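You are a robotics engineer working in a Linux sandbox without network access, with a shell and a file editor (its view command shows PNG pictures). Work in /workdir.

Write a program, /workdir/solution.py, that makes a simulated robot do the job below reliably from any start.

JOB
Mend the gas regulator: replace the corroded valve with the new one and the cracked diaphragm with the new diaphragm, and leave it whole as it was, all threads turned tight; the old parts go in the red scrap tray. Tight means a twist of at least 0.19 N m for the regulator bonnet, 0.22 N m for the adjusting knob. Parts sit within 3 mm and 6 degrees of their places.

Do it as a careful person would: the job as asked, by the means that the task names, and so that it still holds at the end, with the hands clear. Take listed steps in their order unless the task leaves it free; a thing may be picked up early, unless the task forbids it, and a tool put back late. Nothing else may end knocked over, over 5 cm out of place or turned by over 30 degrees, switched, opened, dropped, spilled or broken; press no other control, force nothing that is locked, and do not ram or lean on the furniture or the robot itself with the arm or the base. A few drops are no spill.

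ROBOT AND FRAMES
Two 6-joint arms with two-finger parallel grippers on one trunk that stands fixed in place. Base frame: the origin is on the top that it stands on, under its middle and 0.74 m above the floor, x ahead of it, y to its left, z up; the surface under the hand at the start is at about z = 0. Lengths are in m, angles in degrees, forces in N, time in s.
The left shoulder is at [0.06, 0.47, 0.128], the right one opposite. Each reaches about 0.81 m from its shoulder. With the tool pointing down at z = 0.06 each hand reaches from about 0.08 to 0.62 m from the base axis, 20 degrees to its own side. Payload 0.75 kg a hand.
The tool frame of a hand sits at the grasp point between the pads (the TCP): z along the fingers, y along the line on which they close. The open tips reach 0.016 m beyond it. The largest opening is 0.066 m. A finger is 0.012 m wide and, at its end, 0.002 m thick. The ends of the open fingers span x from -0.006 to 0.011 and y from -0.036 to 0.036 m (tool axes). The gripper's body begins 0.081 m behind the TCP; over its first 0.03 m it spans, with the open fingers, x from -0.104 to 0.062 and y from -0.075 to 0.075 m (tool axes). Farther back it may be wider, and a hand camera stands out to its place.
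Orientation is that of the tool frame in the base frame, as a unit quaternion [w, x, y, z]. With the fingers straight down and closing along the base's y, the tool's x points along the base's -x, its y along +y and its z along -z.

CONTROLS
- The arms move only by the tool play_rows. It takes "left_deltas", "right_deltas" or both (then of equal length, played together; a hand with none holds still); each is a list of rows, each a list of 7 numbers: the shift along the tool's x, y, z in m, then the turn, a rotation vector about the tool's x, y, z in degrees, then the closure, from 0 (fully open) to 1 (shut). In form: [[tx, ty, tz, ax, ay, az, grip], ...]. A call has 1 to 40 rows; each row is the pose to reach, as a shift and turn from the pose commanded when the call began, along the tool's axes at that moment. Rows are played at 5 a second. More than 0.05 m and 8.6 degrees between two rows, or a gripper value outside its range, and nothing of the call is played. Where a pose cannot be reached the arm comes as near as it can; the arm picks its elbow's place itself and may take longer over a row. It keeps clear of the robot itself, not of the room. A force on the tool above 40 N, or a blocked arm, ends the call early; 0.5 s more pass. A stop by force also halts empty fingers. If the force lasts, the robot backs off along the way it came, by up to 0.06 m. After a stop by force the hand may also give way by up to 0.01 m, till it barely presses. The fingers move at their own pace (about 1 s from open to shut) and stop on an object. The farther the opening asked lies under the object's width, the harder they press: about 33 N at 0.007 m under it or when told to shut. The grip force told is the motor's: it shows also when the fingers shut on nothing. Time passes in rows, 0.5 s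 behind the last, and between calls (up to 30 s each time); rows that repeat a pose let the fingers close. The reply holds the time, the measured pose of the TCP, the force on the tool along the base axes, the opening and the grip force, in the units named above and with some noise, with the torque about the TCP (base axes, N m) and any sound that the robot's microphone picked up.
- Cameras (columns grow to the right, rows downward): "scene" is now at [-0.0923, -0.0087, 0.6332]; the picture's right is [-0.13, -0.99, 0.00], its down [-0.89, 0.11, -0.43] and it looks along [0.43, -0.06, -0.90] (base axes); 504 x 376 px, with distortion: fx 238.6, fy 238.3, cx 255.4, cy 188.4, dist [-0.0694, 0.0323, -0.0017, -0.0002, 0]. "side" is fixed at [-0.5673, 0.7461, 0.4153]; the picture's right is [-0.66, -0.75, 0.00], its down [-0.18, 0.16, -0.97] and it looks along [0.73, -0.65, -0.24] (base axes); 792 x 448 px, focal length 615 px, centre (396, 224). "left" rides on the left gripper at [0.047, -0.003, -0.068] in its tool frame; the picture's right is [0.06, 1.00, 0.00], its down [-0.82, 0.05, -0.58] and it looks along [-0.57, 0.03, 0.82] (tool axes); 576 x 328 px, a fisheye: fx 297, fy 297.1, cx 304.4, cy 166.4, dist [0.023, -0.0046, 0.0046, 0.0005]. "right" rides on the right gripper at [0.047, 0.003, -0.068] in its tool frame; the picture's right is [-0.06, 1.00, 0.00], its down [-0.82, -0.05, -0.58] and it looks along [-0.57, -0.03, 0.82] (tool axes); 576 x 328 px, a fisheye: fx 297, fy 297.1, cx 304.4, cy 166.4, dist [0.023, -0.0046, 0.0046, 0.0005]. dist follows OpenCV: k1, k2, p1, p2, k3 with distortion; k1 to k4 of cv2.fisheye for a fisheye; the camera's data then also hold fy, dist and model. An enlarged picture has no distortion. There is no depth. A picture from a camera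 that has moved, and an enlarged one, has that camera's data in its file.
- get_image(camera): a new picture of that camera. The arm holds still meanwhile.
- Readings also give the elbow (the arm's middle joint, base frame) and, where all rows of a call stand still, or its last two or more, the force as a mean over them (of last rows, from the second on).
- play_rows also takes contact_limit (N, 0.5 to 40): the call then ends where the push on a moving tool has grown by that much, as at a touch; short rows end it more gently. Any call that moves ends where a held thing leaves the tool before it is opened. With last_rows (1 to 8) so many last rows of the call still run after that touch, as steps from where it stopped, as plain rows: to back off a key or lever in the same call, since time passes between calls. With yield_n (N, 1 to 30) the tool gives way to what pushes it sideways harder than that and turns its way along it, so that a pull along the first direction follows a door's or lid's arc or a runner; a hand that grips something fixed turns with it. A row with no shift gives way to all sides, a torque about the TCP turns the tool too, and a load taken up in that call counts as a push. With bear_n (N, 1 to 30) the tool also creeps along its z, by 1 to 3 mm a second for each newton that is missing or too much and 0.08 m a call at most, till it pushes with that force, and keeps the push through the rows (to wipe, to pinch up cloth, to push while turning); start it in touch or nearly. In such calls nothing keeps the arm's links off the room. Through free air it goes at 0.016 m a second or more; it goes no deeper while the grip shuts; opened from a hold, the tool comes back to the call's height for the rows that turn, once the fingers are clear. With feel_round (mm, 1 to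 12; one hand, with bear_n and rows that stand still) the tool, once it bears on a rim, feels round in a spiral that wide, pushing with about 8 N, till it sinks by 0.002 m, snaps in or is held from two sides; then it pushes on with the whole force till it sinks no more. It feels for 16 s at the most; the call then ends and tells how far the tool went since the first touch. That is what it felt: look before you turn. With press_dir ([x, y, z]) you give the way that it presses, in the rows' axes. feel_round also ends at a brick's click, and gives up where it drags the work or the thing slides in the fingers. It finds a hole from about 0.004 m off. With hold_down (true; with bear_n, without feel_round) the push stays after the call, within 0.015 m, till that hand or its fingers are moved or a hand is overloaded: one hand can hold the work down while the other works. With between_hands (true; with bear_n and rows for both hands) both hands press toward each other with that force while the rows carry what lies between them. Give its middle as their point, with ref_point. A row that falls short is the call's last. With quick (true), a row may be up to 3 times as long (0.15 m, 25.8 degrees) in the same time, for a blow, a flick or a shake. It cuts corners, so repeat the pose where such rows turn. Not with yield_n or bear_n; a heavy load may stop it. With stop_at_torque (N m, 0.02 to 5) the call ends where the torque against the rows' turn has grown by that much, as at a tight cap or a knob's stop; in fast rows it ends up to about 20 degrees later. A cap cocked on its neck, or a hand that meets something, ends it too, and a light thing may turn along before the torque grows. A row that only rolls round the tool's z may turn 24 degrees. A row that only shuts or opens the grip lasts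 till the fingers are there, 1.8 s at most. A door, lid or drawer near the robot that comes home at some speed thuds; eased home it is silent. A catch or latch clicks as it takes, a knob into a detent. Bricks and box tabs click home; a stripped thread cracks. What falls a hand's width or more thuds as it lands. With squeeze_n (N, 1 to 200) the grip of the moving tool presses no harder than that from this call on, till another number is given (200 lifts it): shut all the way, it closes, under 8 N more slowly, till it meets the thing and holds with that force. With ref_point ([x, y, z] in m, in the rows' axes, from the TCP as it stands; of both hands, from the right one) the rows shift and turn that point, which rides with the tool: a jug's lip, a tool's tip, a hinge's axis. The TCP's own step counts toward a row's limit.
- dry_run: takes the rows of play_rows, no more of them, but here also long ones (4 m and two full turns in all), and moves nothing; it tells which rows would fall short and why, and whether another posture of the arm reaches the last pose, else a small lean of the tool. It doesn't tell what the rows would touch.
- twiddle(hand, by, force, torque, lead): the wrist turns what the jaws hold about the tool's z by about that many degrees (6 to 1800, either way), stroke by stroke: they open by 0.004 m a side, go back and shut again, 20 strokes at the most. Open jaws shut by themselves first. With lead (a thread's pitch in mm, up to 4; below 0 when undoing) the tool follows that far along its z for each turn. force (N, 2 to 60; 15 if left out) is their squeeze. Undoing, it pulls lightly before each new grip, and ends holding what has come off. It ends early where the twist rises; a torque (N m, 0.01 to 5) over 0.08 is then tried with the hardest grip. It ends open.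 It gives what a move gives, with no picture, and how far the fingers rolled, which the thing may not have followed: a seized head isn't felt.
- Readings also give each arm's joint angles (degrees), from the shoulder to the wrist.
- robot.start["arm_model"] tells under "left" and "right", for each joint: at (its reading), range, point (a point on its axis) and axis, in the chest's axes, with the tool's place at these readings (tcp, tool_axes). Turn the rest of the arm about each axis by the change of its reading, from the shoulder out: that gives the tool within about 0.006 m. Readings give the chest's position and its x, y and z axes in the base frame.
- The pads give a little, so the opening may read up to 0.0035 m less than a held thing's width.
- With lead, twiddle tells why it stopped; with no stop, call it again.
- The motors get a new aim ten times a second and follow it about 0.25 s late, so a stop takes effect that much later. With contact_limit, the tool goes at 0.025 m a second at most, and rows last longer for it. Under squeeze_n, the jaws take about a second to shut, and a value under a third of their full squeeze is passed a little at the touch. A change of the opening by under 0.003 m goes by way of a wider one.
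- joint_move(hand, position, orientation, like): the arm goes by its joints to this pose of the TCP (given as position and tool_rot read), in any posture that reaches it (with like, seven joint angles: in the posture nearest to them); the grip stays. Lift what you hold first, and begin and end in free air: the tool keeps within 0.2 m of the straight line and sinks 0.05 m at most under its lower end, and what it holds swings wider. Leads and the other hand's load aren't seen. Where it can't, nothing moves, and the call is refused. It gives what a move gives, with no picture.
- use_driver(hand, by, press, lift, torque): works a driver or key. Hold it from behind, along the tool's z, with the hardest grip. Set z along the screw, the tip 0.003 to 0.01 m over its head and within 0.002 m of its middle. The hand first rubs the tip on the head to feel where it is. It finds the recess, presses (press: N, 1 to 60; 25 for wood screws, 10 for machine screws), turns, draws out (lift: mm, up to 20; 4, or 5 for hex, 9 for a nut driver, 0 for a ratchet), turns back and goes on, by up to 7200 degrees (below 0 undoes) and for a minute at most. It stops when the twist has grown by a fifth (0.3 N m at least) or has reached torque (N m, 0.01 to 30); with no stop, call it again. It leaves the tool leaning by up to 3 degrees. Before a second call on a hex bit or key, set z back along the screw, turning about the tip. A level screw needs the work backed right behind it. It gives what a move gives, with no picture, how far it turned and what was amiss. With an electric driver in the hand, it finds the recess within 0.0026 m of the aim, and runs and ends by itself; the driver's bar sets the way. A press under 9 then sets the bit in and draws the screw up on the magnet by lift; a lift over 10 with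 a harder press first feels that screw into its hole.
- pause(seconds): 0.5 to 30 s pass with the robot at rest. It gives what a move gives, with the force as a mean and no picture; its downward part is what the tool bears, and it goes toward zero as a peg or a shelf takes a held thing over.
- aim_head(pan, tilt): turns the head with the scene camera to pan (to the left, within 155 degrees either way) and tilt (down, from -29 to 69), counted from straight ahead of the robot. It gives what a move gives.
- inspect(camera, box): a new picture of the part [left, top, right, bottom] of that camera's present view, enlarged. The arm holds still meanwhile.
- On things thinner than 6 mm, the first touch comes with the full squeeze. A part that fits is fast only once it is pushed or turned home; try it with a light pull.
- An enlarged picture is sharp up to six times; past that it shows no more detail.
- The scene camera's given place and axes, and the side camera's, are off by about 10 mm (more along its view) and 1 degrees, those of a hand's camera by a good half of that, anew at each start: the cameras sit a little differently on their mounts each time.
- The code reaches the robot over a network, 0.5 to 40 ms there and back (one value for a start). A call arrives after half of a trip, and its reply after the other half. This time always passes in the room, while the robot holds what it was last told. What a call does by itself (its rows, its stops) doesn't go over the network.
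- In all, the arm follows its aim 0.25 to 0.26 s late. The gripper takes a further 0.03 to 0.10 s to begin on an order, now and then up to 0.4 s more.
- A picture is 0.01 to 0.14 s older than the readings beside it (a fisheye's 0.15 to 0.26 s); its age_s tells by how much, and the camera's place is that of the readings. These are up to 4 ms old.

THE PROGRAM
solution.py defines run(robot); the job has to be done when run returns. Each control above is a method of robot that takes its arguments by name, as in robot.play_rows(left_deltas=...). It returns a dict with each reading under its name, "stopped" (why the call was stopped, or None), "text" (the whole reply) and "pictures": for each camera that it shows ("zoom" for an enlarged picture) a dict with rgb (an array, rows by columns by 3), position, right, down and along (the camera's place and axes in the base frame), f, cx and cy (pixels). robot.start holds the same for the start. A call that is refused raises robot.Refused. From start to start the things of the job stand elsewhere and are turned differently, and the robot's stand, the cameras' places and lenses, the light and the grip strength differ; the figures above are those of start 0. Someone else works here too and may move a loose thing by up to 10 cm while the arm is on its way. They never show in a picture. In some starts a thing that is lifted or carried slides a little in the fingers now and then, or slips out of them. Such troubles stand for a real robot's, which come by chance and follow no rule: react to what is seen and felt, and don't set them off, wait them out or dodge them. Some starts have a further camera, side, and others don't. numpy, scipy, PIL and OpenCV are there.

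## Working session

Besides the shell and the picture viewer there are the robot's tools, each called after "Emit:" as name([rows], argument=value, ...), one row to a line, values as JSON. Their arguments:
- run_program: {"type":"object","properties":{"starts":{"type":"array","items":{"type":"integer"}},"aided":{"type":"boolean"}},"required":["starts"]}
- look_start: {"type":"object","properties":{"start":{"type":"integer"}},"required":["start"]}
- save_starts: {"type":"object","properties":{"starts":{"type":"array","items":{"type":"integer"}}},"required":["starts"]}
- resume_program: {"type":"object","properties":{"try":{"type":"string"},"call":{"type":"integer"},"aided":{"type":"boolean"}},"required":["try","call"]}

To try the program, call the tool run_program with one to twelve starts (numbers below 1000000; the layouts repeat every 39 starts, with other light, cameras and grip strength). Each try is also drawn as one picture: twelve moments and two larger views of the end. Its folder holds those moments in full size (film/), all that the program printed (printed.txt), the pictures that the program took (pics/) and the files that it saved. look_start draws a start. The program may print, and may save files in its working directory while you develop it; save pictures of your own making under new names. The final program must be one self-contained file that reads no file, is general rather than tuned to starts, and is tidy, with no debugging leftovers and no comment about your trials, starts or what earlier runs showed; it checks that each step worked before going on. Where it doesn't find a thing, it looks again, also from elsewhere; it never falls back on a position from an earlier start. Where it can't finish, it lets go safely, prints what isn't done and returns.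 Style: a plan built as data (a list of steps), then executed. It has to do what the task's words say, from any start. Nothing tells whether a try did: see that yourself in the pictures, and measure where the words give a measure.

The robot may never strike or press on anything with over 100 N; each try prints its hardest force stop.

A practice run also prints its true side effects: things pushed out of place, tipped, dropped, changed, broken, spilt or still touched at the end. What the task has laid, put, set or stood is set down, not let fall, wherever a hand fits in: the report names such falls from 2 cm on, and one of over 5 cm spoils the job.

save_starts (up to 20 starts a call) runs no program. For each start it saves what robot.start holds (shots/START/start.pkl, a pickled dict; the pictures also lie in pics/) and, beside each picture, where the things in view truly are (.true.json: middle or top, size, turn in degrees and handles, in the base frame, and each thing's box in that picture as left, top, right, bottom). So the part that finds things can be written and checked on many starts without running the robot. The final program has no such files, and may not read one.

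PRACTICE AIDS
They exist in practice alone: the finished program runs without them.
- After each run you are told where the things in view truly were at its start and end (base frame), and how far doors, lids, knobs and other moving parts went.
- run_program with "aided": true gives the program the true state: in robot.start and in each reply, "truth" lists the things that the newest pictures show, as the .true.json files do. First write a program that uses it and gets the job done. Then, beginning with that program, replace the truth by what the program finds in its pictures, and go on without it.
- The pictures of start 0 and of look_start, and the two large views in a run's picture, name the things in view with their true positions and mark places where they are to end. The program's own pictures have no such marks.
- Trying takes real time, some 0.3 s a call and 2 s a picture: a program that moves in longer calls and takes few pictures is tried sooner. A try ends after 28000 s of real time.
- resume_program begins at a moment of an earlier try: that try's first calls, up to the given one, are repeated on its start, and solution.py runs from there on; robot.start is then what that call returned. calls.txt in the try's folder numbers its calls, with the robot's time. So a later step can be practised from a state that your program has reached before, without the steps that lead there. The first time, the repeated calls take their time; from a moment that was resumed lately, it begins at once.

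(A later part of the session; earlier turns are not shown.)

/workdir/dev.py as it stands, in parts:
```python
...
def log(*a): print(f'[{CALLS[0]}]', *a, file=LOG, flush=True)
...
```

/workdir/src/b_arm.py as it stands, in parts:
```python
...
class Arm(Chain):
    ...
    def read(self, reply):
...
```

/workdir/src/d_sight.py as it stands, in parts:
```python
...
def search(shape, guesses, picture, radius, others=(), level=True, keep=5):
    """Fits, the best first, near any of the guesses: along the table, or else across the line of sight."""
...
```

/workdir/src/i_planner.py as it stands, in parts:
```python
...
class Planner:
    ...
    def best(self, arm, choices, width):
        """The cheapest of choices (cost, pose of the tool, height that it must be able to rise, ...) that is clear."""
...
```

Emit:
run_program(starts=[1,2,3,4,5,7,9,10,13,15,18,19], aided=true)

```text
start 1: the program ran to its end; ended at 971 s after 663 calls; force stops 0; side effects: none; picture: runs/021_start1/film.png
truly, at the start (base frame, m): regulator body middle [0.249, 0.001, 0.036], turned -94.0 degrees; new valve middle [0.275, 0.214, 0.02], turned 150.0 degrees; new diaphragm middle [0.255, 0.281, 0.019], turned -62.0 degrees; regulator bonnet middle [0.242, 0.002, 0.093], turned -94.0 degrees; adjusting knob middle [0.242, 0.002, 0.133], turned -94.0 degrees; scrap tray top [0.257, -0.26, 0.004], turned -120.0 degrees; service board middle [0.265, 0.27, 0.005], turned -89.0 degrees; regulator leaflet middle [0.544, -0.012, 0.133], turned -88.0 degrees; red scrap tray middle [0.257, -0.26, 0.014], turned -120.0 degrees; red towel middle [0.277, 0.57, 0.02], its own corners [[0.238, 0.565, 0.001], [0.199, 0.5, 0.022], [0.226, 0.526, 0.032], [0.307, 0.693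, 0.001]], 25% lying open
truly, at the end (base frame, m): regulator body middle [0.249, 0.001, 0.036], turned -94.0 degrees; new valve middle [0.242, 0.002, 0.069], turned 127.0 degrees; new diaphragm middle [0.242, 0.002, 0.076], turned -81.0 degrees; regulator bonnet middle [0.242, 0.002, 0.093], turned 69.0 degrees; adjusting knob middle [0.242, 0.002, 0.133], turned 69.0 degrees; corroded valve middle [0.274, -0.282, 0.015], turned -113.0 degrees; cracked diaphragm middle [0.259, -0.213, 0.014], turned -106.0 degrees; scrap tray top [0.257, -0.26, 0.004], turned -120.0 degrees; red towel middle [0.277, 0.57, 0.02], its own corners [[0.238, 0.565, 0.001], [0.199, 0.5, 0.022], [0.226, 0.526, 0.032], [0.307, 0.693, 0.001]], 25% lying open; service board middle [0.265, 0.271, 0.005], turned -89.0 degrees; red scrap tray middle [0.257, -0.26, 0.014], turned -120.0 degrees; blue t-shirt middle [0.535, 0.624, 0.044], its own corners (two of the hem, then the upper outer ends) [[0.526, 0.718, 0.005], [0.554, 0.613, 0.002], [0.406, 0.704, 0.012], [0.595, 0.693, 0.001]], the middle of its top edge [0.504, 0.513, 0.004], 12% lying open; bent rod middle [0.224, 0.732, 0.022], turned -88.0 degrees

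start 2: the program ran to its end; ended at 1009 s after 696 calls; force stops 0; side effects: none; picture: runs/021_start2/film.png
truly, at the start (base frame, m): regulator body middle [0.239, -0.013, 0.036], turned -70.0 degrees; new valve middle [0.147, 0.236, 0.02], turned 143.0 degrees; new diaphragm middle [0.328, 0.166, 0.019], turned 112.0 degrees; regulator bonnet middle [0.232, -0.015, 0.093], turned -70.0 degrees; adjusting knob middle [0.232, -0.015, 0.133], turned -70.0 degrees; scrap tray top [0.25, -0.303, 0.004], turned -75.0 degrees; regulator leaflet middle [0.543, -0.124, 0.133], turned -90.0 degrees; red scrap tray middle [0.25, -0.303, 0.014], turned -75.0 degrees; service board middle [0.276, 0.264, 0.005], turned -89.0 degrees
truly, at the end (base frame, m): regulator body middle [0.239, -0.013, 0.036], turned -70.0 degrees; new valve middle [0.232, -0.015, 0.069], turned 141.0 degrees; new diaphragm middle [0.232, -0.016, 0.076], turned 125.0 degrees; regulator bonnet middle [0.232, -0.015, 0.093], turned 107.0 degrees; adjusting knob middle [0.232, -0.015, 0.133], turned 107.0 degrees; corroded valve middle [0.285, -0.34, 0.015], turned -161.0 degrees; cracked diaphragm middle [0.262, -0.269, 0.014], turned -100.0 degrees; scrap tray top [0.25, -0.303, 0.004], turned -75.0 degrees; red towel middle [0.277, 0.57, 0.02], its own corners [[0.238, 0.565, 0.001], [0.199, 0.5, 0.022], [0.226, 0.526, 0.032], [0.307, 0.693, 0.001]], 25% lying open; red scrap tray middle [0.25, -0.303, 0.014], turned -75.0 degrees; service board middle [0.276, 0.265, 0.005], turned -89.0 degrees; blue t-shirt middle [0.535, 0.624, 0.044], its own corners (two of the hem, then the upper outer ends) [[0.526, 0.718, 0.005], [0.554, 0.613, 0.002], [0.406, 0.704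, 0.012], [0.595, 0.693, 0.001]], the middle of its top edge [0.504, 0.513, 0.004], 12% lying open; regulator leaflet middle [0.543, -0.124, 0.133], turned -90.0 degrees; bent rod middle [0.224, 0.732, 0.022], turned -88.0 degrees

start 3: the program ran to its end; ended at 958 s after 645 calls; force stops 0; side effects: none; picture: runs/021_start3/film.png
truly, at the start (base frame, m): regulator body middle [0.173, -0.018, 0.036], turned -88.0 degrees; new valve middle [0.284, -0.079, 0.011], turned -74.0 degrees; new diaphragm middle [0.091, 0.22, 0.015], turned 102.0 degrees; regulator bonnet middle [0.166, -0.018, 0.093], turned -88.0 degrees; adjusting knob middle [0.166, -0.018, 0.133], turned -88.0 degrees; scrap tray top [0.28, -0.263, 0.004], turned -61.0 degrees; red scrap tray middle [0.28, -0.263, 0.014], turned -61.0 degrees; regulator leaflet middle [0.535, 0.066, 0.133], turned -94.0 degrees; service board middle [0.237, 0.25, 0.005], turned -88.0 degrees
truly, at the end (base frame, m): regulator body middle [0.173, -0.018, 0.036], turned -88.0 degrees; new valve middle [0.166, -0.018, 0.069], turned -60.0 degrees; new diaphragm middle [0.166, -0.018, 0.076], turned 131.0 degrees; regulator bonnet middle [0.166, -0.018, 0.093], turned 115.0 degrees; adjusting knob middle [0.166, -0.018, 0.133], turned 115.0 degrees; corroded valve middle [0.323, -0.29, 0.015], turned -145.0 degrees; cracked diaphragm middle [0.264, -0.238, 0.014], turned -119.0 degrees; scrap tray top [0.28, -0.263, 0.004], turned -61.0 degrees; red towel middle [0.277, 0.57, 0.02], its own corners [[0.238, 0.565, 0.001], [0.199, 0.5, 0.022], [0.226, 0.526, 0.032], [0.307, 0.693, 0.001]], 25% lying open; red scrap tray middle [0.28, -0.263, 0.014], turned -61.0 degrees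; service board middle [0.237, 0.25, 0.005], turned -88.0 degrees; blue t-shirt middle [0.535, 0.624, 0.044], its own corners (two of the hem, then the upper outer ends) [[0.526, 0.718, 0.005], [0.554, 0.613, 0.002], [0.406, 0.704, 0.012], [0.595, 0.693, 0.001]], the middle of its top edge [0.504, 0.513, 0.004], 12% lying open; bent rod middle [0.224, 0.732, 0.022], turned -88.0 degrees; regulator leaflet middle [0.535, 0.066, 0.133], turned -94.0 degrees

start 4: the program ran to its end; ended at 968 s after 652 calls; force stops 0; side effects: none; picture: runs/021_start4/film.png
truly, at the start (base frame, m): regulator body middle [0.277, 0.013, 0.036], turned -94.0 degrees; new valve middle [0.169, -0.118, 0.011], turned 80.0 degrees; new diaphragm middle [0.279, 0.228, 0.019], turned -178.0 degrees; regulator bonnet middle [0.27, 0.014, 0.093], turned -94.0 degrees; adjusting knob middle [0.27, 0.014, 0.133], turned -94.0 degrees; scrap tray top [0.263, -0.288, 0.004], turned -69.0 degrees; service board middle [0.269, 0.266, 0.005], turned -100.0 degrees; regulator leaflet middle [0.545, -0.001, 0.133], turned -90.0 degrees; red scrap tray middle [0.263, -0.288, 0.014], turned -69.0 degrees
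truly, at the end (base frame, m): regulator body middle [0.277, 0.013, 0.036], turned -94.0 degrees; new valve middle [0.27, 0.014, 0.069], turned 23.0 degrees; new diaphragm middle [0.27, 0.014, 0.076], turned 161.0 degrees; regulator bonnet middle [0.27, 0.014, 0.093], turned 62.0 degrees; adjusting knob middle [0.27, 0.014, 0.133], turned 62.0 degrees; corroded valve middle [0.302, -0.32, 0.015], turned 163.0 degrees; cracked diaphragm middle [0.273, -0.25, 0.014], turned -121.0 degrees; scrap tray top [0.263, -0.288, 0.004], turned -69.0 degrees; red towel middle [0.277, 0.57, 0.02], its own corners [[0.238, 0.565, 0.001], [0.199, 0.5, 0.022], [0.226, 0.526, 0.032], [0.307, 0.693, 0.001]], 25% lying open; red scrap tray middle [0.263, -0.288, 0.014], turned -69.0 degrees; service board middle [0.269, 0.266, 0.005], turned -100.0 degrees; blue t-shirt middle [0.535, 0.624, 0.044], its own corners (two of the hem, then the upper outer ends) [[0.526, 0.718, 0.005], [0.554, 0.613, 0.002], [0.406, 0.704, 0.012], [0.595, 0.693, 0.001]], the middle of its top edge [0.504, 0.513, 0.004], 12% lying open

start 5: the program ran to its end; ended at 959 s after 648 calls; force stops 0; side effects: none; picture: runs/021_start5/film.png
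truly, at the start (base frame, m): regulator body middle [0.246, -0.059, 0.036], turned -84.0 degrees; new valve middle [0.243, 0.337, 0.02], turned -126.0 degrees; new diaphragm middle [0.414, -0.029, 0.01], turned -102.0 degrees; regulator bonnet middle [0.239, -0.06, 0.093], turned -84.0 degrees; adjusting knob middle [0.239, -0.06, 0.133], turned -84.0 degrees; scrap tray top [0.4, -0.264, 0.004], turned -93.0 degrees; service board middle [0.34, 0.236, 0.005], turned -98.0 degrees; red scrap tray middle [0.4, -0.264, 0.014], turned -93.0 degrees; regulator leaflet middle [0.629, -0.008, 0.133], turned -95.0 degrees
truly, at the end (base frame, m): regulator body middle [0.247, -0.059, 0.036], turned -84.0 degrees; new valve middle [0.239, -0.06, 0.069], turned -11.0 degrees; new diaphragm middle [0.239, -0.06, 0.076], turned -88.0 degrees; regulator bonnet middle [0.239, -0.06, 0.093], turned 109.0 degrees; adjusting knob middle [0.239, -0.06, 0.133], turned 109.0 degrees; corroded valve middle [0.373, -0.307, 0.015], turned -141.0 degrees; cracked diaphragm middle [0.379, -0.233, 0.014], turned -106.0 degrees; scrap tray top [0.4, -0.264, 0.004], turned -93.0 degrees; red towel middle [0.377, 0.57, 0.02], its own corners [[0.338, 0.565, 0.001], [0.299, 0.5, 0.022], [0.326, 0.526, 0.032], [0.407, 0.693, 0.001]], 25% lying open; red scrap tray middle [0.4, -0.264, 0.014], turned -93.0 degrees; service board middle [0.34, 0.236, 0.005], turned -98.0 degrees; bent rod middle [0.324, 0.732, 0.022], turned -88.0 degrees; blue t-shirt middle [0.635, 0.624, 0.044], its own corners (two of the hem, then the upper outer ends) [[0.626, 0.718, 0.005], [0.654, 0.613, 0.002], [0.506, 0.704, 0.012], [0.695, 0.693, 0.001]], the middle of its top edge [0.604, 0.513, 0.004], 12%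 lying open

start 7: the program ran to its end; ended at 1037 s after 709 calls; force stops 0; side effects: none; picture: runs/021_start7/film.png
truly, at the start (base frame, m): regulator body middle [0.159, -0.028, 0.036], turned -78.0 degrees; new valve middle [0.071, 0.295, 0.011], turned -78.0 degrees; new diaphragm middle [0.185, 0.256, 0.019], turned -107.0 degrees; regulator bonnet middle [0.152, -0.029, 0.093], turned -78.0 degrees; adjusting knob middle [0.152, -0.029, 0.133], turned -78.0 degrees; scrap tray top [0.264, -0.261, 0.004], turned -93.0 degrees; red scrap tray middle [0.264, -0.261, 0.014], turned -93.0 degrees; regulator leaflet middle [0.531, 0.032, 0.133], turned -87.0 degrees; service board middle [0.264, 0.222, 0.005], turned -89.0 degrees
truly, at the end (base frame, m): regulator body middle [0.159, -0.028, 0.036], turned -78.0 degrees; new valve middle [0.152, -0.029, 0.069], turned 21.0 degrees; new diaphragm middle [0.152, -0.029, 0.076], turned -131.0 degrees; regulator bonnet middle [0.152, -0.029, 0.093], turned 113.0 degrees; adjusting knob middle [0.152, -0.029, 0.133], turned 113.0 degrees; corroded valve middle [0.288, -0.284, 0.015], turned -109.0 degrees; cracked diaphragm middle [0.245, -0.228, 0.014], turned -106.0 degrees; scrap tray top [0.264, -0.261, 0.004], turned -93.0 degrees; red towel middle [0.277, 0.57, 0.02], its own corners [[0.239, 0.565, 0.001], [0.199, 0.5, 0.022], [0.226, 0.526, 0.032], [0.307, 0.692, 0.001]], 25% lying open; red scrap tray middle [0.264, -0.261, 0.014], turned -93.0 degrees; service board middle [0.264, 0.222, 0.005], turned -89.0 degrees; blue t-shirt middle [0.536, 0.623, 0.044], its own corners (two of the hem, then the upper outer ends) [[0.526, 0.718, 0.005], [0.554, 0.613, 0.002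], [0.406, 0.703, 0.012], [0.595, 0.693, 0.001]], the middle of its top edge [0.504, 0.513, 0.004], 12% lying open; bent rod middle [0.225, 0.732, 0.022], turned -88.0 degrees
the right arm refused a move: row 1 steps farther than a row can; nothing moved; trying again

start 9: the program ran to its end; ended at 1069 s after 732 calls; force stops 0; side effects: none; picture: runs/021_start9/film.png
truly, at the start (base frame, m): regulator body middle [0.234, -0.013, 0.036], turned -124.0 degrees; new valve middle [0.279, 0.288, 0.02], turned -152.0 degrees; new diaphragm middle [0.11, 0.171, 0.01], turned 7.0 degrees; regulator bonnet middle [0.228, -0.009, 0.093], turned -124.0 degrees; adjusting knob middle [0.228, -0.009, 0.133], turned -124.0 degrees; scrap tray top [0.414, -0.261, 0.004], turned -108.0 degrees; service board middle [0.376, 0.263, 0.005], turned -84.0 degrees; red scrap tray middle [0.414, -0.261, 0.014], turned -108.0 degrees; regulator leaflet middle [0.64, 0.015, 0.133], turned -93.0 degrees
truly, at the end (base frame, m): regulator body middle [0.234, -0.013, 0.036], turned -124.0 degrees; new valve middle [0.228, -0.008, 0.069], turned -178.0 degrees; new diaphragm middle [0.228, -0.008, 0.076], turned 28.0 degrees; regulator bonnet middle [0.228, -0.008, 0.093], turned 57.0 degrees; adjusting knob middle [0.228, -0.008, 0.133], turned 57.0 degrees; corroded valve middle [0.431, -0.29, 0.015], turned 173.0 degrees; cracked diaphragm middle [0.402, -0.225, 0.014], turned -163.0 degrees; scrap tray top [0.414, -0.261, 0.004], turned -108.0 degrees; red towel middle [0.377, 0.57, 0.02], its own corners [[0.339, 0.565, 0.001], [0.299, 0.5, 0.022], [0.326, 0.526, 0.032], [0.407, 0.692, 0.001]], 25% lying open; service board middle [0.376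, 0.263, 0.005], turned -84.0 degrees; red scrap tray middle [0.414, -0.261, 0.014], turned -108.0 degrees; bent rod middle [0.325, 0.732, 0.022], turned -88.0 degrees; clamp strap middle [0.203, 0.739, 0.016], turned 2.0 degrees; blue t-shirt middle [0.636, 0.623, 0.044], its own corners (two of the hem, then the upper outer ends) [[0.626, 0.718, 0.005], [0.654, 0.613, 0.002], [0.506, 0.703, 0.012], [0.695, 0.693, 0.001]], the middle of its top edge [0.604, 0.513, 0.004], 12% lying open; wing nut middle [0.126, 0.739, 0.019], turned -50.0 degrees
the new valve is not where it was; trying again

start 10: the program ran to its end; ended at 986 s after 664 calls; force stops 0; side effects: none; picture: runs/021_start10/film.png
truly, at the start (base frame, m): regulator body middle [0.249, 0.0, 0.036], turned -122.0 degrees; new valve middle [0.257, 0.187, 0.02], turned 154.0 degrees; new diaphragm middle [0.441, 0.027, 0.01], turned -150.0 degrees; regulator bonnet middle [0.242, 0.004, 0.093], turned -122.0 degrees; adjusting knob middle [0.242, 0.004, 0.133], turned -122.0 degrees; scrap tray top [0.451, -0.27, 0.004], turned -90.0 degrees; red scrap tray middle [0.451, -0.27, 0.014], turned -90.0 degrees; service board middle [0.351, 0.259, 0.005], turned -101.0 degrees; regulator leaflet middle [0.637, -0.058, 0.133], turned -92.0 degrees
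truly, at the end (base frame, m): regulator body middle [0.249, 0.0, 0.036], turned -122.0 degrees; new valve middle [0.242, 0.004, 0.069], turned 140.0 degrees; new diaphragm middle [0.243, 0.004, 0.076], turned -165.0 degrees; regulator bonnet middle [0.242, 0.004, 0.093], turned 76.0 degrees; adjusting knob middle [0.242, 0.004, 0.133], turned 76.0 degrees; corroded valve middle [0.426, -0.314, 0.015], turned -102.0 degrees; cracked diaphragm middle [0.429, -0.24, 0.014], turned -165.0 degrees; scrap tray top [0.451, -0.27, 0.004], turned -90.0 degrees; red towel middle [0.377, 0.57, 0.02], its own corners [[0.338, 0.565, 0.001], [0.299, 0.5, 0.022], [0.326, 0.526, 0.032], [0.407, 0.693, 0.001]], 25% lying open; service board middle [0.351, 0.259, 0.005], turned -101.0 degrees; red scrap tray middle [0.451, -0.27, 0.014], turned -90.0 degrees; bent rod middle [0.324, 0.732, 0.022], turned -88.0 degrees; clamp strap middle [0.203, 0.739, 0.016], turned 2.0 degrees; blue t-shirt middle [0.635, 0.624, 0.044], its own corners (two of the hem, then the upper outer ends) [[0.626, 0.718, 0.005], [0.654, 0.613, 0.002], [0.506, 0.704, 0.012], [0.695, 0.693, 0.001]], the middle of its top edge [0.604, 0.513, 0.004], 12% lying open; wing nut middle [0.126, 0.739, 0.019], turned -50.0 degrees

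start 13: the program ran to its end; ended at 928 s after 647 calls; force stops 0; side effects: none; picture: runs/021_start13/film.png
truly, at the start (base frame, m): regulator body middle [0.342, -0.082, 0.036], turned -108.0 degrees; new valve middle [0.202, -0.102, 0.011], turned -38.0 degrees; new diaphragm middle [0.304, 0.08, 0.015], turned 177.0 degrees; regulator bonnet middle [0.334, -0.08, 0.093], turned -108.0 degrees; adjusting knob middle [0.334, -0.08, 0.133], turned -108.0 degrees; scrap tray top [0.343, -0.336, 0.004], turned -107.0 degrees; red scrap tray middle [0.343, -0.336, 0.014], turned -107.0 degrees; service board middle [0.284, 0.199, 0.005], turned -96.0 degrees; regulator leaflet middle [0.574, -0.117, 0.133], turned -94.0 degrees
truly, at the end (base frame, m): regulator body middle [0.342, -0.082, 0.036], turned -108.0 degrees; new valve middle [0.335, -0.08, 0.069], turned -53.0 degrees; new diaphragm middle [0.334, -0.08, 0.076], turned 168.0 degrees; regulator bonnet middle [0.334, -0.08, 0.093], turned 63.0 degrees; adjusting knob middle [0.334, -0.08, 0.133], turned 63.0 degrees; corroded valve middle [0.357, -0.375, 0.015], turned -156.0 degrees; cracked diaphragm middle [0.345, -0.331, 0.014], turned -143.0 degrees; scrap tray top [0.343, -0.336, 0.004], turned -107.0 degrees; red towel middle [0.327, 0.52, 0.02], its own corners [[0.289, 0.515, 0.001], [0.249, 0.45, 0.022], [0.276, 0.476, 0.032], [0.357, 0.642, 0.001]], 25% lying open; red scrap tray middle [0.343, -0.336, 0.014], turned -107.0 degrees; service board middle [0.284, 0.199, 0.005], turned -96.0 degrees; blue t-shirt middle [0.586, 0.573, 0.044], its own corners (two of the hem, then the upper outer ends) [[0.576, 0.668, 0.005], [0.604, 0.563, 0.002], [0.456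, 0.653, 0.012], [0.645, 0.643, 0.001]], the middle of its top edge [0.554, 0.463, 0.004], 12% lying open; regulator leaflet middle [0.574, -0.117, 0.133], turned -94.0 degrees; rod board middle [0.201, 0.764, 0.01], turned -90.0 degrees

start 15: the program ran to its end; ended at 281 s after 207 calls; force stops 0; side effects: none; picture: runs/021_start15/film.png
truly, at the start (base frame, m): regulator body middle [0.41, -0.025, 0.036], turned -57.0 degrees; new valve middle [0.192, -0.013, 0.011], turned 149.0 degrees; new diaphragm middle [0.133, 0.21, 0.01], turned -159.0 degrees; regulator bonnet middle [0.404, -0.029, 0.093], turned -57.0 degrees; adjusting knob middle [0.404, -0.029, 0.133], turned -57.0 degrees; scrap tray top [0.447, -0.263, 0.004], turned -84.0 degrees; service board middle [0.373, 0.224, 0.005], turned -87.0 degrees; red scrap tray middle [0.447, -0.263, 0.014], turned -84.0 degrees; regulator leaflet middle [0.651, 0.06, 0.133], turned -90.0 degrees
truly, at the end (base frame, m): regulator body middle [0.41, -0.025, 0.036], turned -57.0 degrees; new valve middle [0.192, -0.013, 0.011], turned 149.0 degrees; new diaphragm middle [0.133, 0.21, 0.01], turned -159.0 degrees; regulator bonnet middle [0.404, -0.029, 0.093], turned -57.0 degrees; adjusting knob middle [0.404, -0.029, 0.133], turned -57.0 degrees; scrap tray top [0.447, -0.263, 0.004], turned -84.0 degrees; red towel middle [0.377, 0.57, 0.02], its own corners [[0.338, 0.565, 0.001], [0.299, 0.5, 0.022], [0.326, 0.526, 0.032], [0.407, 0.693, 0.001]], 25% lying open; red scrap tray middle [0.447, -0.263, 0.014], turned -84.0 degrees; service board middle [0.373, 0.224, 0.005], turned -87.0 degrees; bent rod middle [0.324, 0.732, 0.022], turned -88.0 degrees; blue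 t-shirt middle [0.635, 0.624, 0.044], its own corners (two of the hem, then the upper outer ends) [[0.626, 0.718, 0.005], [0.654, 0.613, 0.002], [0.506, 0.704, 0.012], [0.695, 0.693, 0.001]], the middle of its top edge [0.604, 0.513, 0.004], 12% lying open; clamp strap middle [0.203, 0.739, 0.016], turned 2.0 degrees
t arm cannot reach [ 0.4  -0.03  0.18]; trying again
the right arm cannot reach [ 0.4  -0.03  0.17]; trying again
the right arm cannot reach [ 0.4  -0.03  0.18]; trying again
the right arm cannot reach [ 0.4  -0.03  0.18]; trying again
the right arm cannot reach [ 0.4  -0.03  0.18]; trying again
the right arm cannot reach [ 0.4  -0.03  0.18]; trying again
the right arm cannot reach [ 0.4  -0.03  0.18]; trying again
the right arm cannot reach [ 0.4  -0.03  0.18]; trying again
the right arm cannot reach [ 0.4  -0.03  0.17]; trying again
the right arm cannot reach [ 0.4  -0.03  0.18]; trying again
the right arm cannot reach [ 0.4  -0.03  0.18]; trying again
the right arm cannot reach [ 0.4  -0.03  0.18]; trying again
the right arm cannot reach [ 0.4  -0.03  0.17]; trying again
the right arm cannot reach [ 0.4  -0.03  0.18]; trying again
the right arm cannot reach [ 0.4  -0.03  0.18]; trying again
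the right arm cannot reach [ 0.4  -0.03  0.18]; trying again
the right arm cannot reach [ 0.4  -0.03  0.18]; trying again
the right arm cannot reach [ 0.4  -0.03  0.18]; trying again
the right arm cannot reach [ 0.4  -0.03  0.18]; trying again
the right arm cannot reach [ 0.4  -0.03  0.18]; trying again
the right arm cannot reach [ 0.4  -0.03  0.17]; trying again
the right arm cannot reach [ 0.4  -0.03  0.18]; trying again
the right arm cannot reach [ 0.4  -0.03  0.17]; trying again
the right arm cannot reach [ 0.4  -0.03  0.18]; trying again
the right arm cannot reach [ 0.4  -0.03  0.17]; trying again
the right arm cannot reach [ 0.4  -0.03  0.18]; trying again
the right arm cannot reach [ 0.4  -0.03  0.17]; trying again
the right arm cannot reach [ 0.4  -0.03  0.18]; trying again
the right arm cannot reach [ 0.4  -0.03  0.18]; trying again
the right arm cannot reach [ 0.4  -0.03  0.18]; trying again
the right arm cannot reach [ 0.4  -0.03  0.17]; trying again
the right arm cannot reach [ 0.4  -0.03  0.18]; trying again
the right arm cannot reach [ 0.4  -0.03  0.17]; trying again
Stopped: the bonnet does not come off its thread. Not done: unscrew the bonnet, lay the bonnet aside, lay the button aside, lay the spring aside, lay the ring aside, scrap the cracked diaphragm, scrap the corroded valve, fit the new valve, fit the new diaphragm, put the ring back, put the spring back, put the button back, put the bonnet back, tighten the bonnet, tighten the knob, see that the cracked diaphragm is in the tray, see that the corroded valve is in the tray, take the hands away.

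start 18: the program ran to its end; ended at 982 s after 662 calls; force stops 0; side effects: none; picture: runs/021_start18/film.png
truly, at the start (base frame, m): regulator body middle [0.183, -0.066, 0.036], turned -114.0 degrees; new valve middle [0.32, 0.1, 0.007], turned 171.0 degrees; new diaphragm middle [0.167, 0.275, 0.01], turned 40.0 degrees; regulator bonnet middle [0.176, -0.063, 0.093], turned -114.0 degrees; adjusting knob middle [0.176, -0.063, 0.133], turned -114.0 degrees; scrap tray top [0.306, -0.328, 0.004], turned -103.0 degrees; red scrap tray middle [0.306, -0.328, 0.014], turned -103.0 degrees; regulator leaflet middle [0.594, -0.117, 0.133], turned -88.0 degrees; service board middle [0.327, 0.223, 0.005], turned -100.0 degrees
truly, at the end (base frame, m): regulator body middle [0.183, -0.066, 0.036], turned -114.0 degrees; new valve middle [0.176, -0.062, 0.069], turned 107.0 degrees; new diaphragm middle [0.176, -0.063, 0.076], turned -127.0 degrees; regulator bonnet middle [0.176, -0.063, 0.093], turned 80.0 degrees; adjusting knob middle [0.176, -0.063, 0.133], turned 80.0 degrees; corroded valve middle [0.327, -0.355, 0.015], turned -158.0 degrees; cracked diaphragm middle [0.292, -0.293, 0.014], turned -164.0 degrees; scrap tray top [0.306, -0.328, 0.004], turned -103.0 degrees; red towel middle [0.327, 0.52, 0.02], its own corners [[0.289, 0.515, 0.001], [0.249, 0.45, 0.022], [0.276, 0.476, 0.032], [0.357, 0.642, 0.001]], 25% lying open; red scrap tray middle [0.306, -0.328, 0.014], turned -103.0 degrees; service board middle [0.327, 0.223, 0.005], turned -100.0 degrees; bent rod middle [0.275, 0.682, 0.022], turned -88.0 degrees; blue t-shirt middle [0.586, 0.573, 0.044], its own corners (two of the hem, then the upper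 outer ends) [[0.576, 0.668, 0.005], [0.604, 0.563, 0.002], [0.456, 0.653, 0.012], [0.645, 0.643, 0.001]], the middle of its top edge [0.554, 0.463, 0.004], 12% lying open; clamp strap middle [0.153, 0.689, 0.016], turned 2.0 degrees; bent rod middle [0.275, 0.764, 0.022], turned -92.0 degrees; regulator leaflet middle [0.594, -0.117, 0.133], turned -88.0 degrees

start 19: the program ran to its end; ended at 966 s after 655 calls; force stops 0; side effects: none; picture: runs/021_start19/film.png
truly, at the start (base frame, m): regulator body middle [0.216, 0.009, 0.036], turned -84.0 degrees; new valve middle [0.218, 0.321, 0.011], turned 41.0 degrees; new diaphragm middle [0.413, -0.021, 0.01], turned 59.0 degrees; regulator bonnet middle [0.209, 0.008, 0.093], turned -84.0 degrees; adjusting knob middle [0.209, 0.008, 0.133], turned -84.0 degrees; scrap tray top [0.386, -0.225, 0.004], turned -126.0 degrees; red scrap tray middle [0.386, -0.225, 0.014], turned -126.0 degrees; service board middle [0.369, 0.272, 0.005], turned -84.0 degrees; regulator leaflet middle [0.648, -0.037, 0.133], turned -91.0 degrees
truly, at the end (base frame, m): regulator body middle [0.216, 0.009, 0.036], turned -84.0 degrees; new valve middle [0.208, 0.008, 0.069], turned 55.0 degrees; new diaphragm middle [0.209, 0.008, 0.076], turned 75.0 degrees; regulator bonnet middle [0.208, 0.008, 0.093], turned 78.0 degrees; adjusting knob middle [0.208, 0.008, 0.133], turned 78.0 degrees; corroded valve middle [0.346, -0.236, 0.015], turned -146.0 degrees; cracked diaphragm middle [0.39, -0.178, 0.014], turned -130.0 degrees; scrap tray top [0.386, -0.225, 0.004], turned -126.0 degrees; red towel middle [0.377, 0.57, 0.02], its own corners [[0.339, 0.565, 0.001], [0.299, 0.5, 0.022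], [0.326, 0.526, 0.032], [0.407, 0.692, 0.001]], 25% lying open; service board middle [0.369, 0.272, 0.005], turned -84.0 degrees; red scrap tray middle [0.386, -0.225, 0.014], turned -126.0 degrees; bent rod middle [0.325, 0.732, 0.022], turned -88.0 degrees; blue t-shirt middle [0.636, 0.623, 0.044], its own corners (two of the hem, then the upper outer ends) [[0.626, 0.718, 0.005], [0.654, 0.613, 0.002], [0.506, 0.703, 0.012], [0.695, 0.693, 0.001]], the middle of its top edge [0.604, 0.513, 0.004], 12% lying open
```

```bash
cd /workdir; for s in 1 2 3 4 5 7 9 10 13 15 18 19; do echo "== $s $(tail -1 runs/021_start$s/log.txt)"; grep -E 'MISHAP|REPLY|creep False' runs/021_start$s/log.txt | cut -c1-170 | head -5; done; awk -F'[][]' '$2>=84 && $2<=100' runs/021_start15/log.txt | cut -c1-150
```

```text
== 1 [663] END real 1651s
[163]     creep False miss [-0.3  0.5  0.9]
[375]     creep False miss [ 0.1 -0.3  0.4]
== 2 [696] END real 1784s
[180]     creep False miss [ 0.6 -0.2  1.5]
== 3 [645] END real 1699s
== 4 [652] END real 1641s
== 5 [648] END real 1678s
[218]     creep False miss [ 0.  -0.   1.4]
== 7 [709] END real 1806s
[152]     creep False miss [ 0.5 -0.3  0.8]
[179]     creep False miss [-0.1 -0.   0.9]
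[205]     creep False miss [-0.1  0.1  1. ]
[545]   MISHAP the right arm refused a move: row 1 steps farther than a row can; nothing moved
== 9 [732] END real 1764s
[338]   MISHAP the new valve is not where it was
== 10 [664] END real 1687s
[224]     creep False miss [-0.   0.2  2.2]
[285]     creep False miss [-0.3 -0.7  1.3]
[352]     creep False miss [-0.2 -0.3  1.1]
[388]     creep False miss [ 0.1 -0.4  0.9]
[427]     creep False miss [ 0.3 -0.3  1.3]
== 13 [647] END real 1587s
== 15 [207] END real 530s
[89]   MISHAP the right arm cannot reach [ 0.4  -0.03  0.18]
[92]   MISHAP the right arm cannot reach [ 0.4  -0.03  0.18]
[95]   MISHAP the right arm cannot reach [ 0.4  -0.03  0.18]
[98]   MISHAP the right arm cannot reach [ 0.4  -0.03  0.18]
[101]   MISHAP the right arm cannot reach [ 0.4  -0.03  0.17]
== 18 [662] END real 1747s
[141]     creep False miss [1.1 1.5 7.7]
[176]     creep False miss [-0.1 -0.5  0.8]
[282]     creep False miss [ 0.2 -0.2  1.8]
[311]     creep False miss [1.  0.6 2.1]
== 19 [655] END real 1680s
[256]     creep False miss [-0.5 -0.2  1.1]
[424]     creep False miss [0.3 0.3 1.1]
[84]       l n22 at [162.  221.4  77.6] err [ 0.2 -0.3 -1.6] q5 -84 F [ 1.  -0.4  1.3] Tz 0.05 w 66.0
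[85]    see new diaphragm n34 0.66 [128.1 209.5  -0.2] tilt 0.4@-157  TRUE [0.133, 0.21, 0.01] t0
[85] STEP 3 unscrew the bonnet  real 288s cpu 31s
[86]       l n22 at [329.3 420.  249.3] err [-0.7  0.  -0.7] q5 -1 F [-0.1 -0.8 -1.9] Tz -0.04 w 66.0
[87]      open 55 -> 55.0 at [ 329.6 -424.4  250.5] Tz 0.04
[88]       r n17 at [382.  -46.3 179.4] err [-4.   1.3  2.3] q5 149 F [-3.4 -4.9 -2.1] Tz 0.05 w 55.0
[89]    fit regulator 0.64 [400.7 -28.2  -0.3] yaw -56.4
[89]    see bonnet n1 0.48 [400.7 -28.5  58.1] tilt 0.3@108  TRUE [0.404, -0.029, 0.093] t0
[89]   MISHAP the right arm cannot reach [ 0.4  -0.03  0.18]
[90]      open 55 -> 55.0 at [382.6 -45.1 177.2] Tz -0.01
[91]       r n1 at [388.5 -45.7 177.6] err [ 0.  -1.6  1. ] q5 154 F [-4.3 -6.1 -3.3] Tz 0.04 w 55.0
[92]    fit regulator 0.66 [400.8 -28.3  -0.1] yaw -56.4
[92]    see bonnet n1 0.57 [400.8 -28.6  58.4] tilt 0.5@84  TRUE [0.404, -0.029, 0.093] t0
[92]   MISHAP the right arm cannot reach [ 0.4  -0.03  0.18]
[93]      open 55 -> 55.0 at [388.2 -45.9 180.2] Tz 0.05
[94]       r n1 at [389.3 -44.3 177.1] err [ 0.8 -0.1  0.2] q5 154 F [-4.5 -6.8 -2.1] Tz 0.02 w 55.0
[95]    fit regulator 0.65 [400.9 -27.9  -0.1] yaw -56.4
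[95]    see bonnet n1 0.57 [400.8 -28.3  58.4] tilt 0.5@91  TRUE [0.404, -0.029, 0.093] t0
[95]   MISHAP the right arm cannot reach [ 0.4  -0.03  0.18]
[96]      open 55 -> 55.0 at [388.9 -44.4 178.1] Tz 0.01
[97]       r n1 at [387.7 -44.3 178. ] err [-0.9 -0.4  1.1] q5 154 F [-2.7 -2.  -1.6] Tz -0.01 w 55.0
[98]    fit regulator 0.66 [400.6 -27.9  -0.3] yaw -56.3
[98]    see bonnet n1 0.55 [400.6 -28.2  58.4] tilt 0.5@91  TRUE [0.404, -0.029, 0.093] t0
[98]   MISHAP the right arm cannot reach [ 0.4  -0.03  0.18]
[99]      open 55 -> 55.0 at [388.6 -43.6 176.7] Tz 0.04
[100]       r n1 at [388.2 -44.1 172.1] err [-0.1 -0.3 -4.7] q5 154 F [3.2 4.7 1.1] Tz -0.07 w 55.0
```

```bash
cd /workdir && cat > st.py <<'E'
"""st.py RUN : statistics over the logs of a batch"""
import sys,glob,re,numpy as np,collections
np.set_printoptions(suppress=True,linewidth=190,precision=2)
S=collections.defaultdict(list)
for d in sorted(glob.glob(f'runs/{sys.argv[1]}_start*'),key=lambda d:int(d.split('start')[1])):
    s=d.split('start')[1];L=open(d+'/log.txt').read().split('\n');best={};step=0;tz={}
    for l in L:
        m=re.match(r'\[(\d+)\] STEP (\d+)',l)
        if m: step=int(m[2])
        m=re.match(r'\[(\d+)\] +(see|fit) ([a-z ]+?)( n\d+)? (\d\.\d\d) ',l)
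        if m:
            k=(m[3]+(' held' if 'inhand' in l else ' scene' if m[2]=='fit' and step<3 else ''),m[1]);best[k]=max(best.get(k,0),float(m[5]))
        m=re.search(r'Tz (-?\d\.\d\d) w',l)
        if m and step in(16,17): tz[step]=max(tz.get(step,0),float(m[1]))
    for (n,c),v in best.items(): S[n].append((v,f'{s}:{c}'))
    F=[np.array(re.search(r'F \[(.*?)\]',l)[1].split(),float) for l in L if ' F [' in l]
    print(s,'twist',tz,'maxF',np.abs(F).max(0),L[-2])
for n,v in sorted(S.items()):
    v.sort();print(f'{n:26} n{len(v)} med {v[len(v)//2][0]}',v[:3])
E
python3 st.py 021
```

```text
1 twist {16: 0.84, 17: 0.64} maxF [ 4.2  9.6 10. ] [663] END real 1651s
2 twist {16: 0.85, 17: 0.92} maxF [ 4.1  8.2 11.2] [696] END real 1784s
3 twist {16: 0.48, 17: 0.92} maxF [5.1 7.5 9.4] [645] END real 1699s
4 twist {16: 0.46, 17: 0.46} maxF [ 4.4  7.8 10.1] [652] END real 1641s
5 twist {16: 0.45, 17: 0.44} maxF [ 4.7  7.4 10.8] [648] END real 1678s
7 twist {16: 0.83, 17: 0.86} maxF [ 3.8  8.6 10.6] [709] END real 1806s
9 twist {16: 0.51, 17: 0.68} maxF [3.7 8.4 9.7] [732] END real 1764s
10 twist {16: 0.71, 17: 0.42} maxF [5.4 8.3 9.6] [664] END real 1687s
13 twist {16: 0.76, 17: 0.69} maxF [ 5.3 10.   9.1] [647] END real 1587s
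15 twist {} maxF [6.9 7.1 3.3] [207] END real 530s
18 twist {16: 0.79, 17: 0.62} maxF [ 4.4  7.8 15.5] [662] END real 1747s
19 twist {16: 0.55, 17: 0.71} maxF [ 4.7  8.8 13.7] [655] END real 1680s
board                      n1 med 0.82 [(0.82, '9:345')]
board scene                n34 med 0.8 [(0.67, '10:61'), (0.68, '10:56'), (0.68, '10:76')]
bonnet                     n142 med 0.56 [(0.42, '2:583'), (0.44, '7:533'), (0.47, '18:564')]
bonnet held                n70 med 0.55 [(0.43, '2:578'), (0.43, '4:162'), (0.45, '13:165')]
button                     n44 med 0.65 [(0.52, '9:219'), (0.58, '19:486'), (0.6, '13:178')]
button held                n55 med 0.6 [(0.51, '7:172'), (0.53, '2:502'), (0.54, '19:470')]
corroded valve             n33 med 0.54 [(0.47, '13:279'), (0.47, '19:294'), (0.48, '7:268')]
corroded valve held        n22 med 0.52 [(0.44, '13:291'), (0.44, '3:304'), (0.44, '7:283')]
cracked diaphragm          n33 med 0.64 [(0.29, '13:644'), (0.43, '7:241'), (0.51, '5:252')]
cracked diaphragm held     n22 med 0.6 [(0.5, '13:266'), (0.51, '4:271'), (0.53, '1:270')]
leaflet                    n1 med 0.75 [(0.75, '9:346')]
leaflet scene              n34 med 0.75 [(0.71, '15:57'), (0.71, '15:62'), (0.71, '15:77')]
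new diaphragm              n35 med 0.68 [(0.33, '2:85'), (0.39, '2:363'), (0.54, '18:411')]
new diaphragm held         n33 med 0.63 [(0.5, '18:408'), (0.56, '7:350'), (0.57, '13:363')]
new valve                  n40 med 0.65 [(0.04, '9:338'), (0.04, '9:70'), (0.14, '9:72')]
new valve held             n35 med 0.63 [(0.52, '19:334'), (0.56, '19:342'), (0.57, '13:320')]
regulator                  n444 med 0.65 [(0.37, '7:502'), (0.38, '19:166'), (0.4, '2:552')]
regulator scene            n34 med 0.38 [(0.32, '15:54'), (0.32, '15:59'), (0.32, '15:74')]
ring                       n44 med 0.7 [(0.6, '19:233'), (0.6, '7:211'), (0.64, '4:224')]
ring held                  n55 med 0.7 [(0.64, '19:249'), (0.65, '2:259'), (0.66, '13:395')]
spring                     n44 med 0.56 [(0.47, '19:205'), (0.47, '19:457'), (0.48, '18:485')]
spring held                n55 med 0.53 [(0.45, '7:436'), (0.46, '10:218'), (0.46, '19:454')]
tray                       n23 med 0.38 [(0.25, '13:293'), (0.27, '2:316'), (0.3, '3:303')]
tray scene                 n34 med 0.47 [(0.39, '15:55'), (0.39, '15:75'), (0.4, '15:60')]
```

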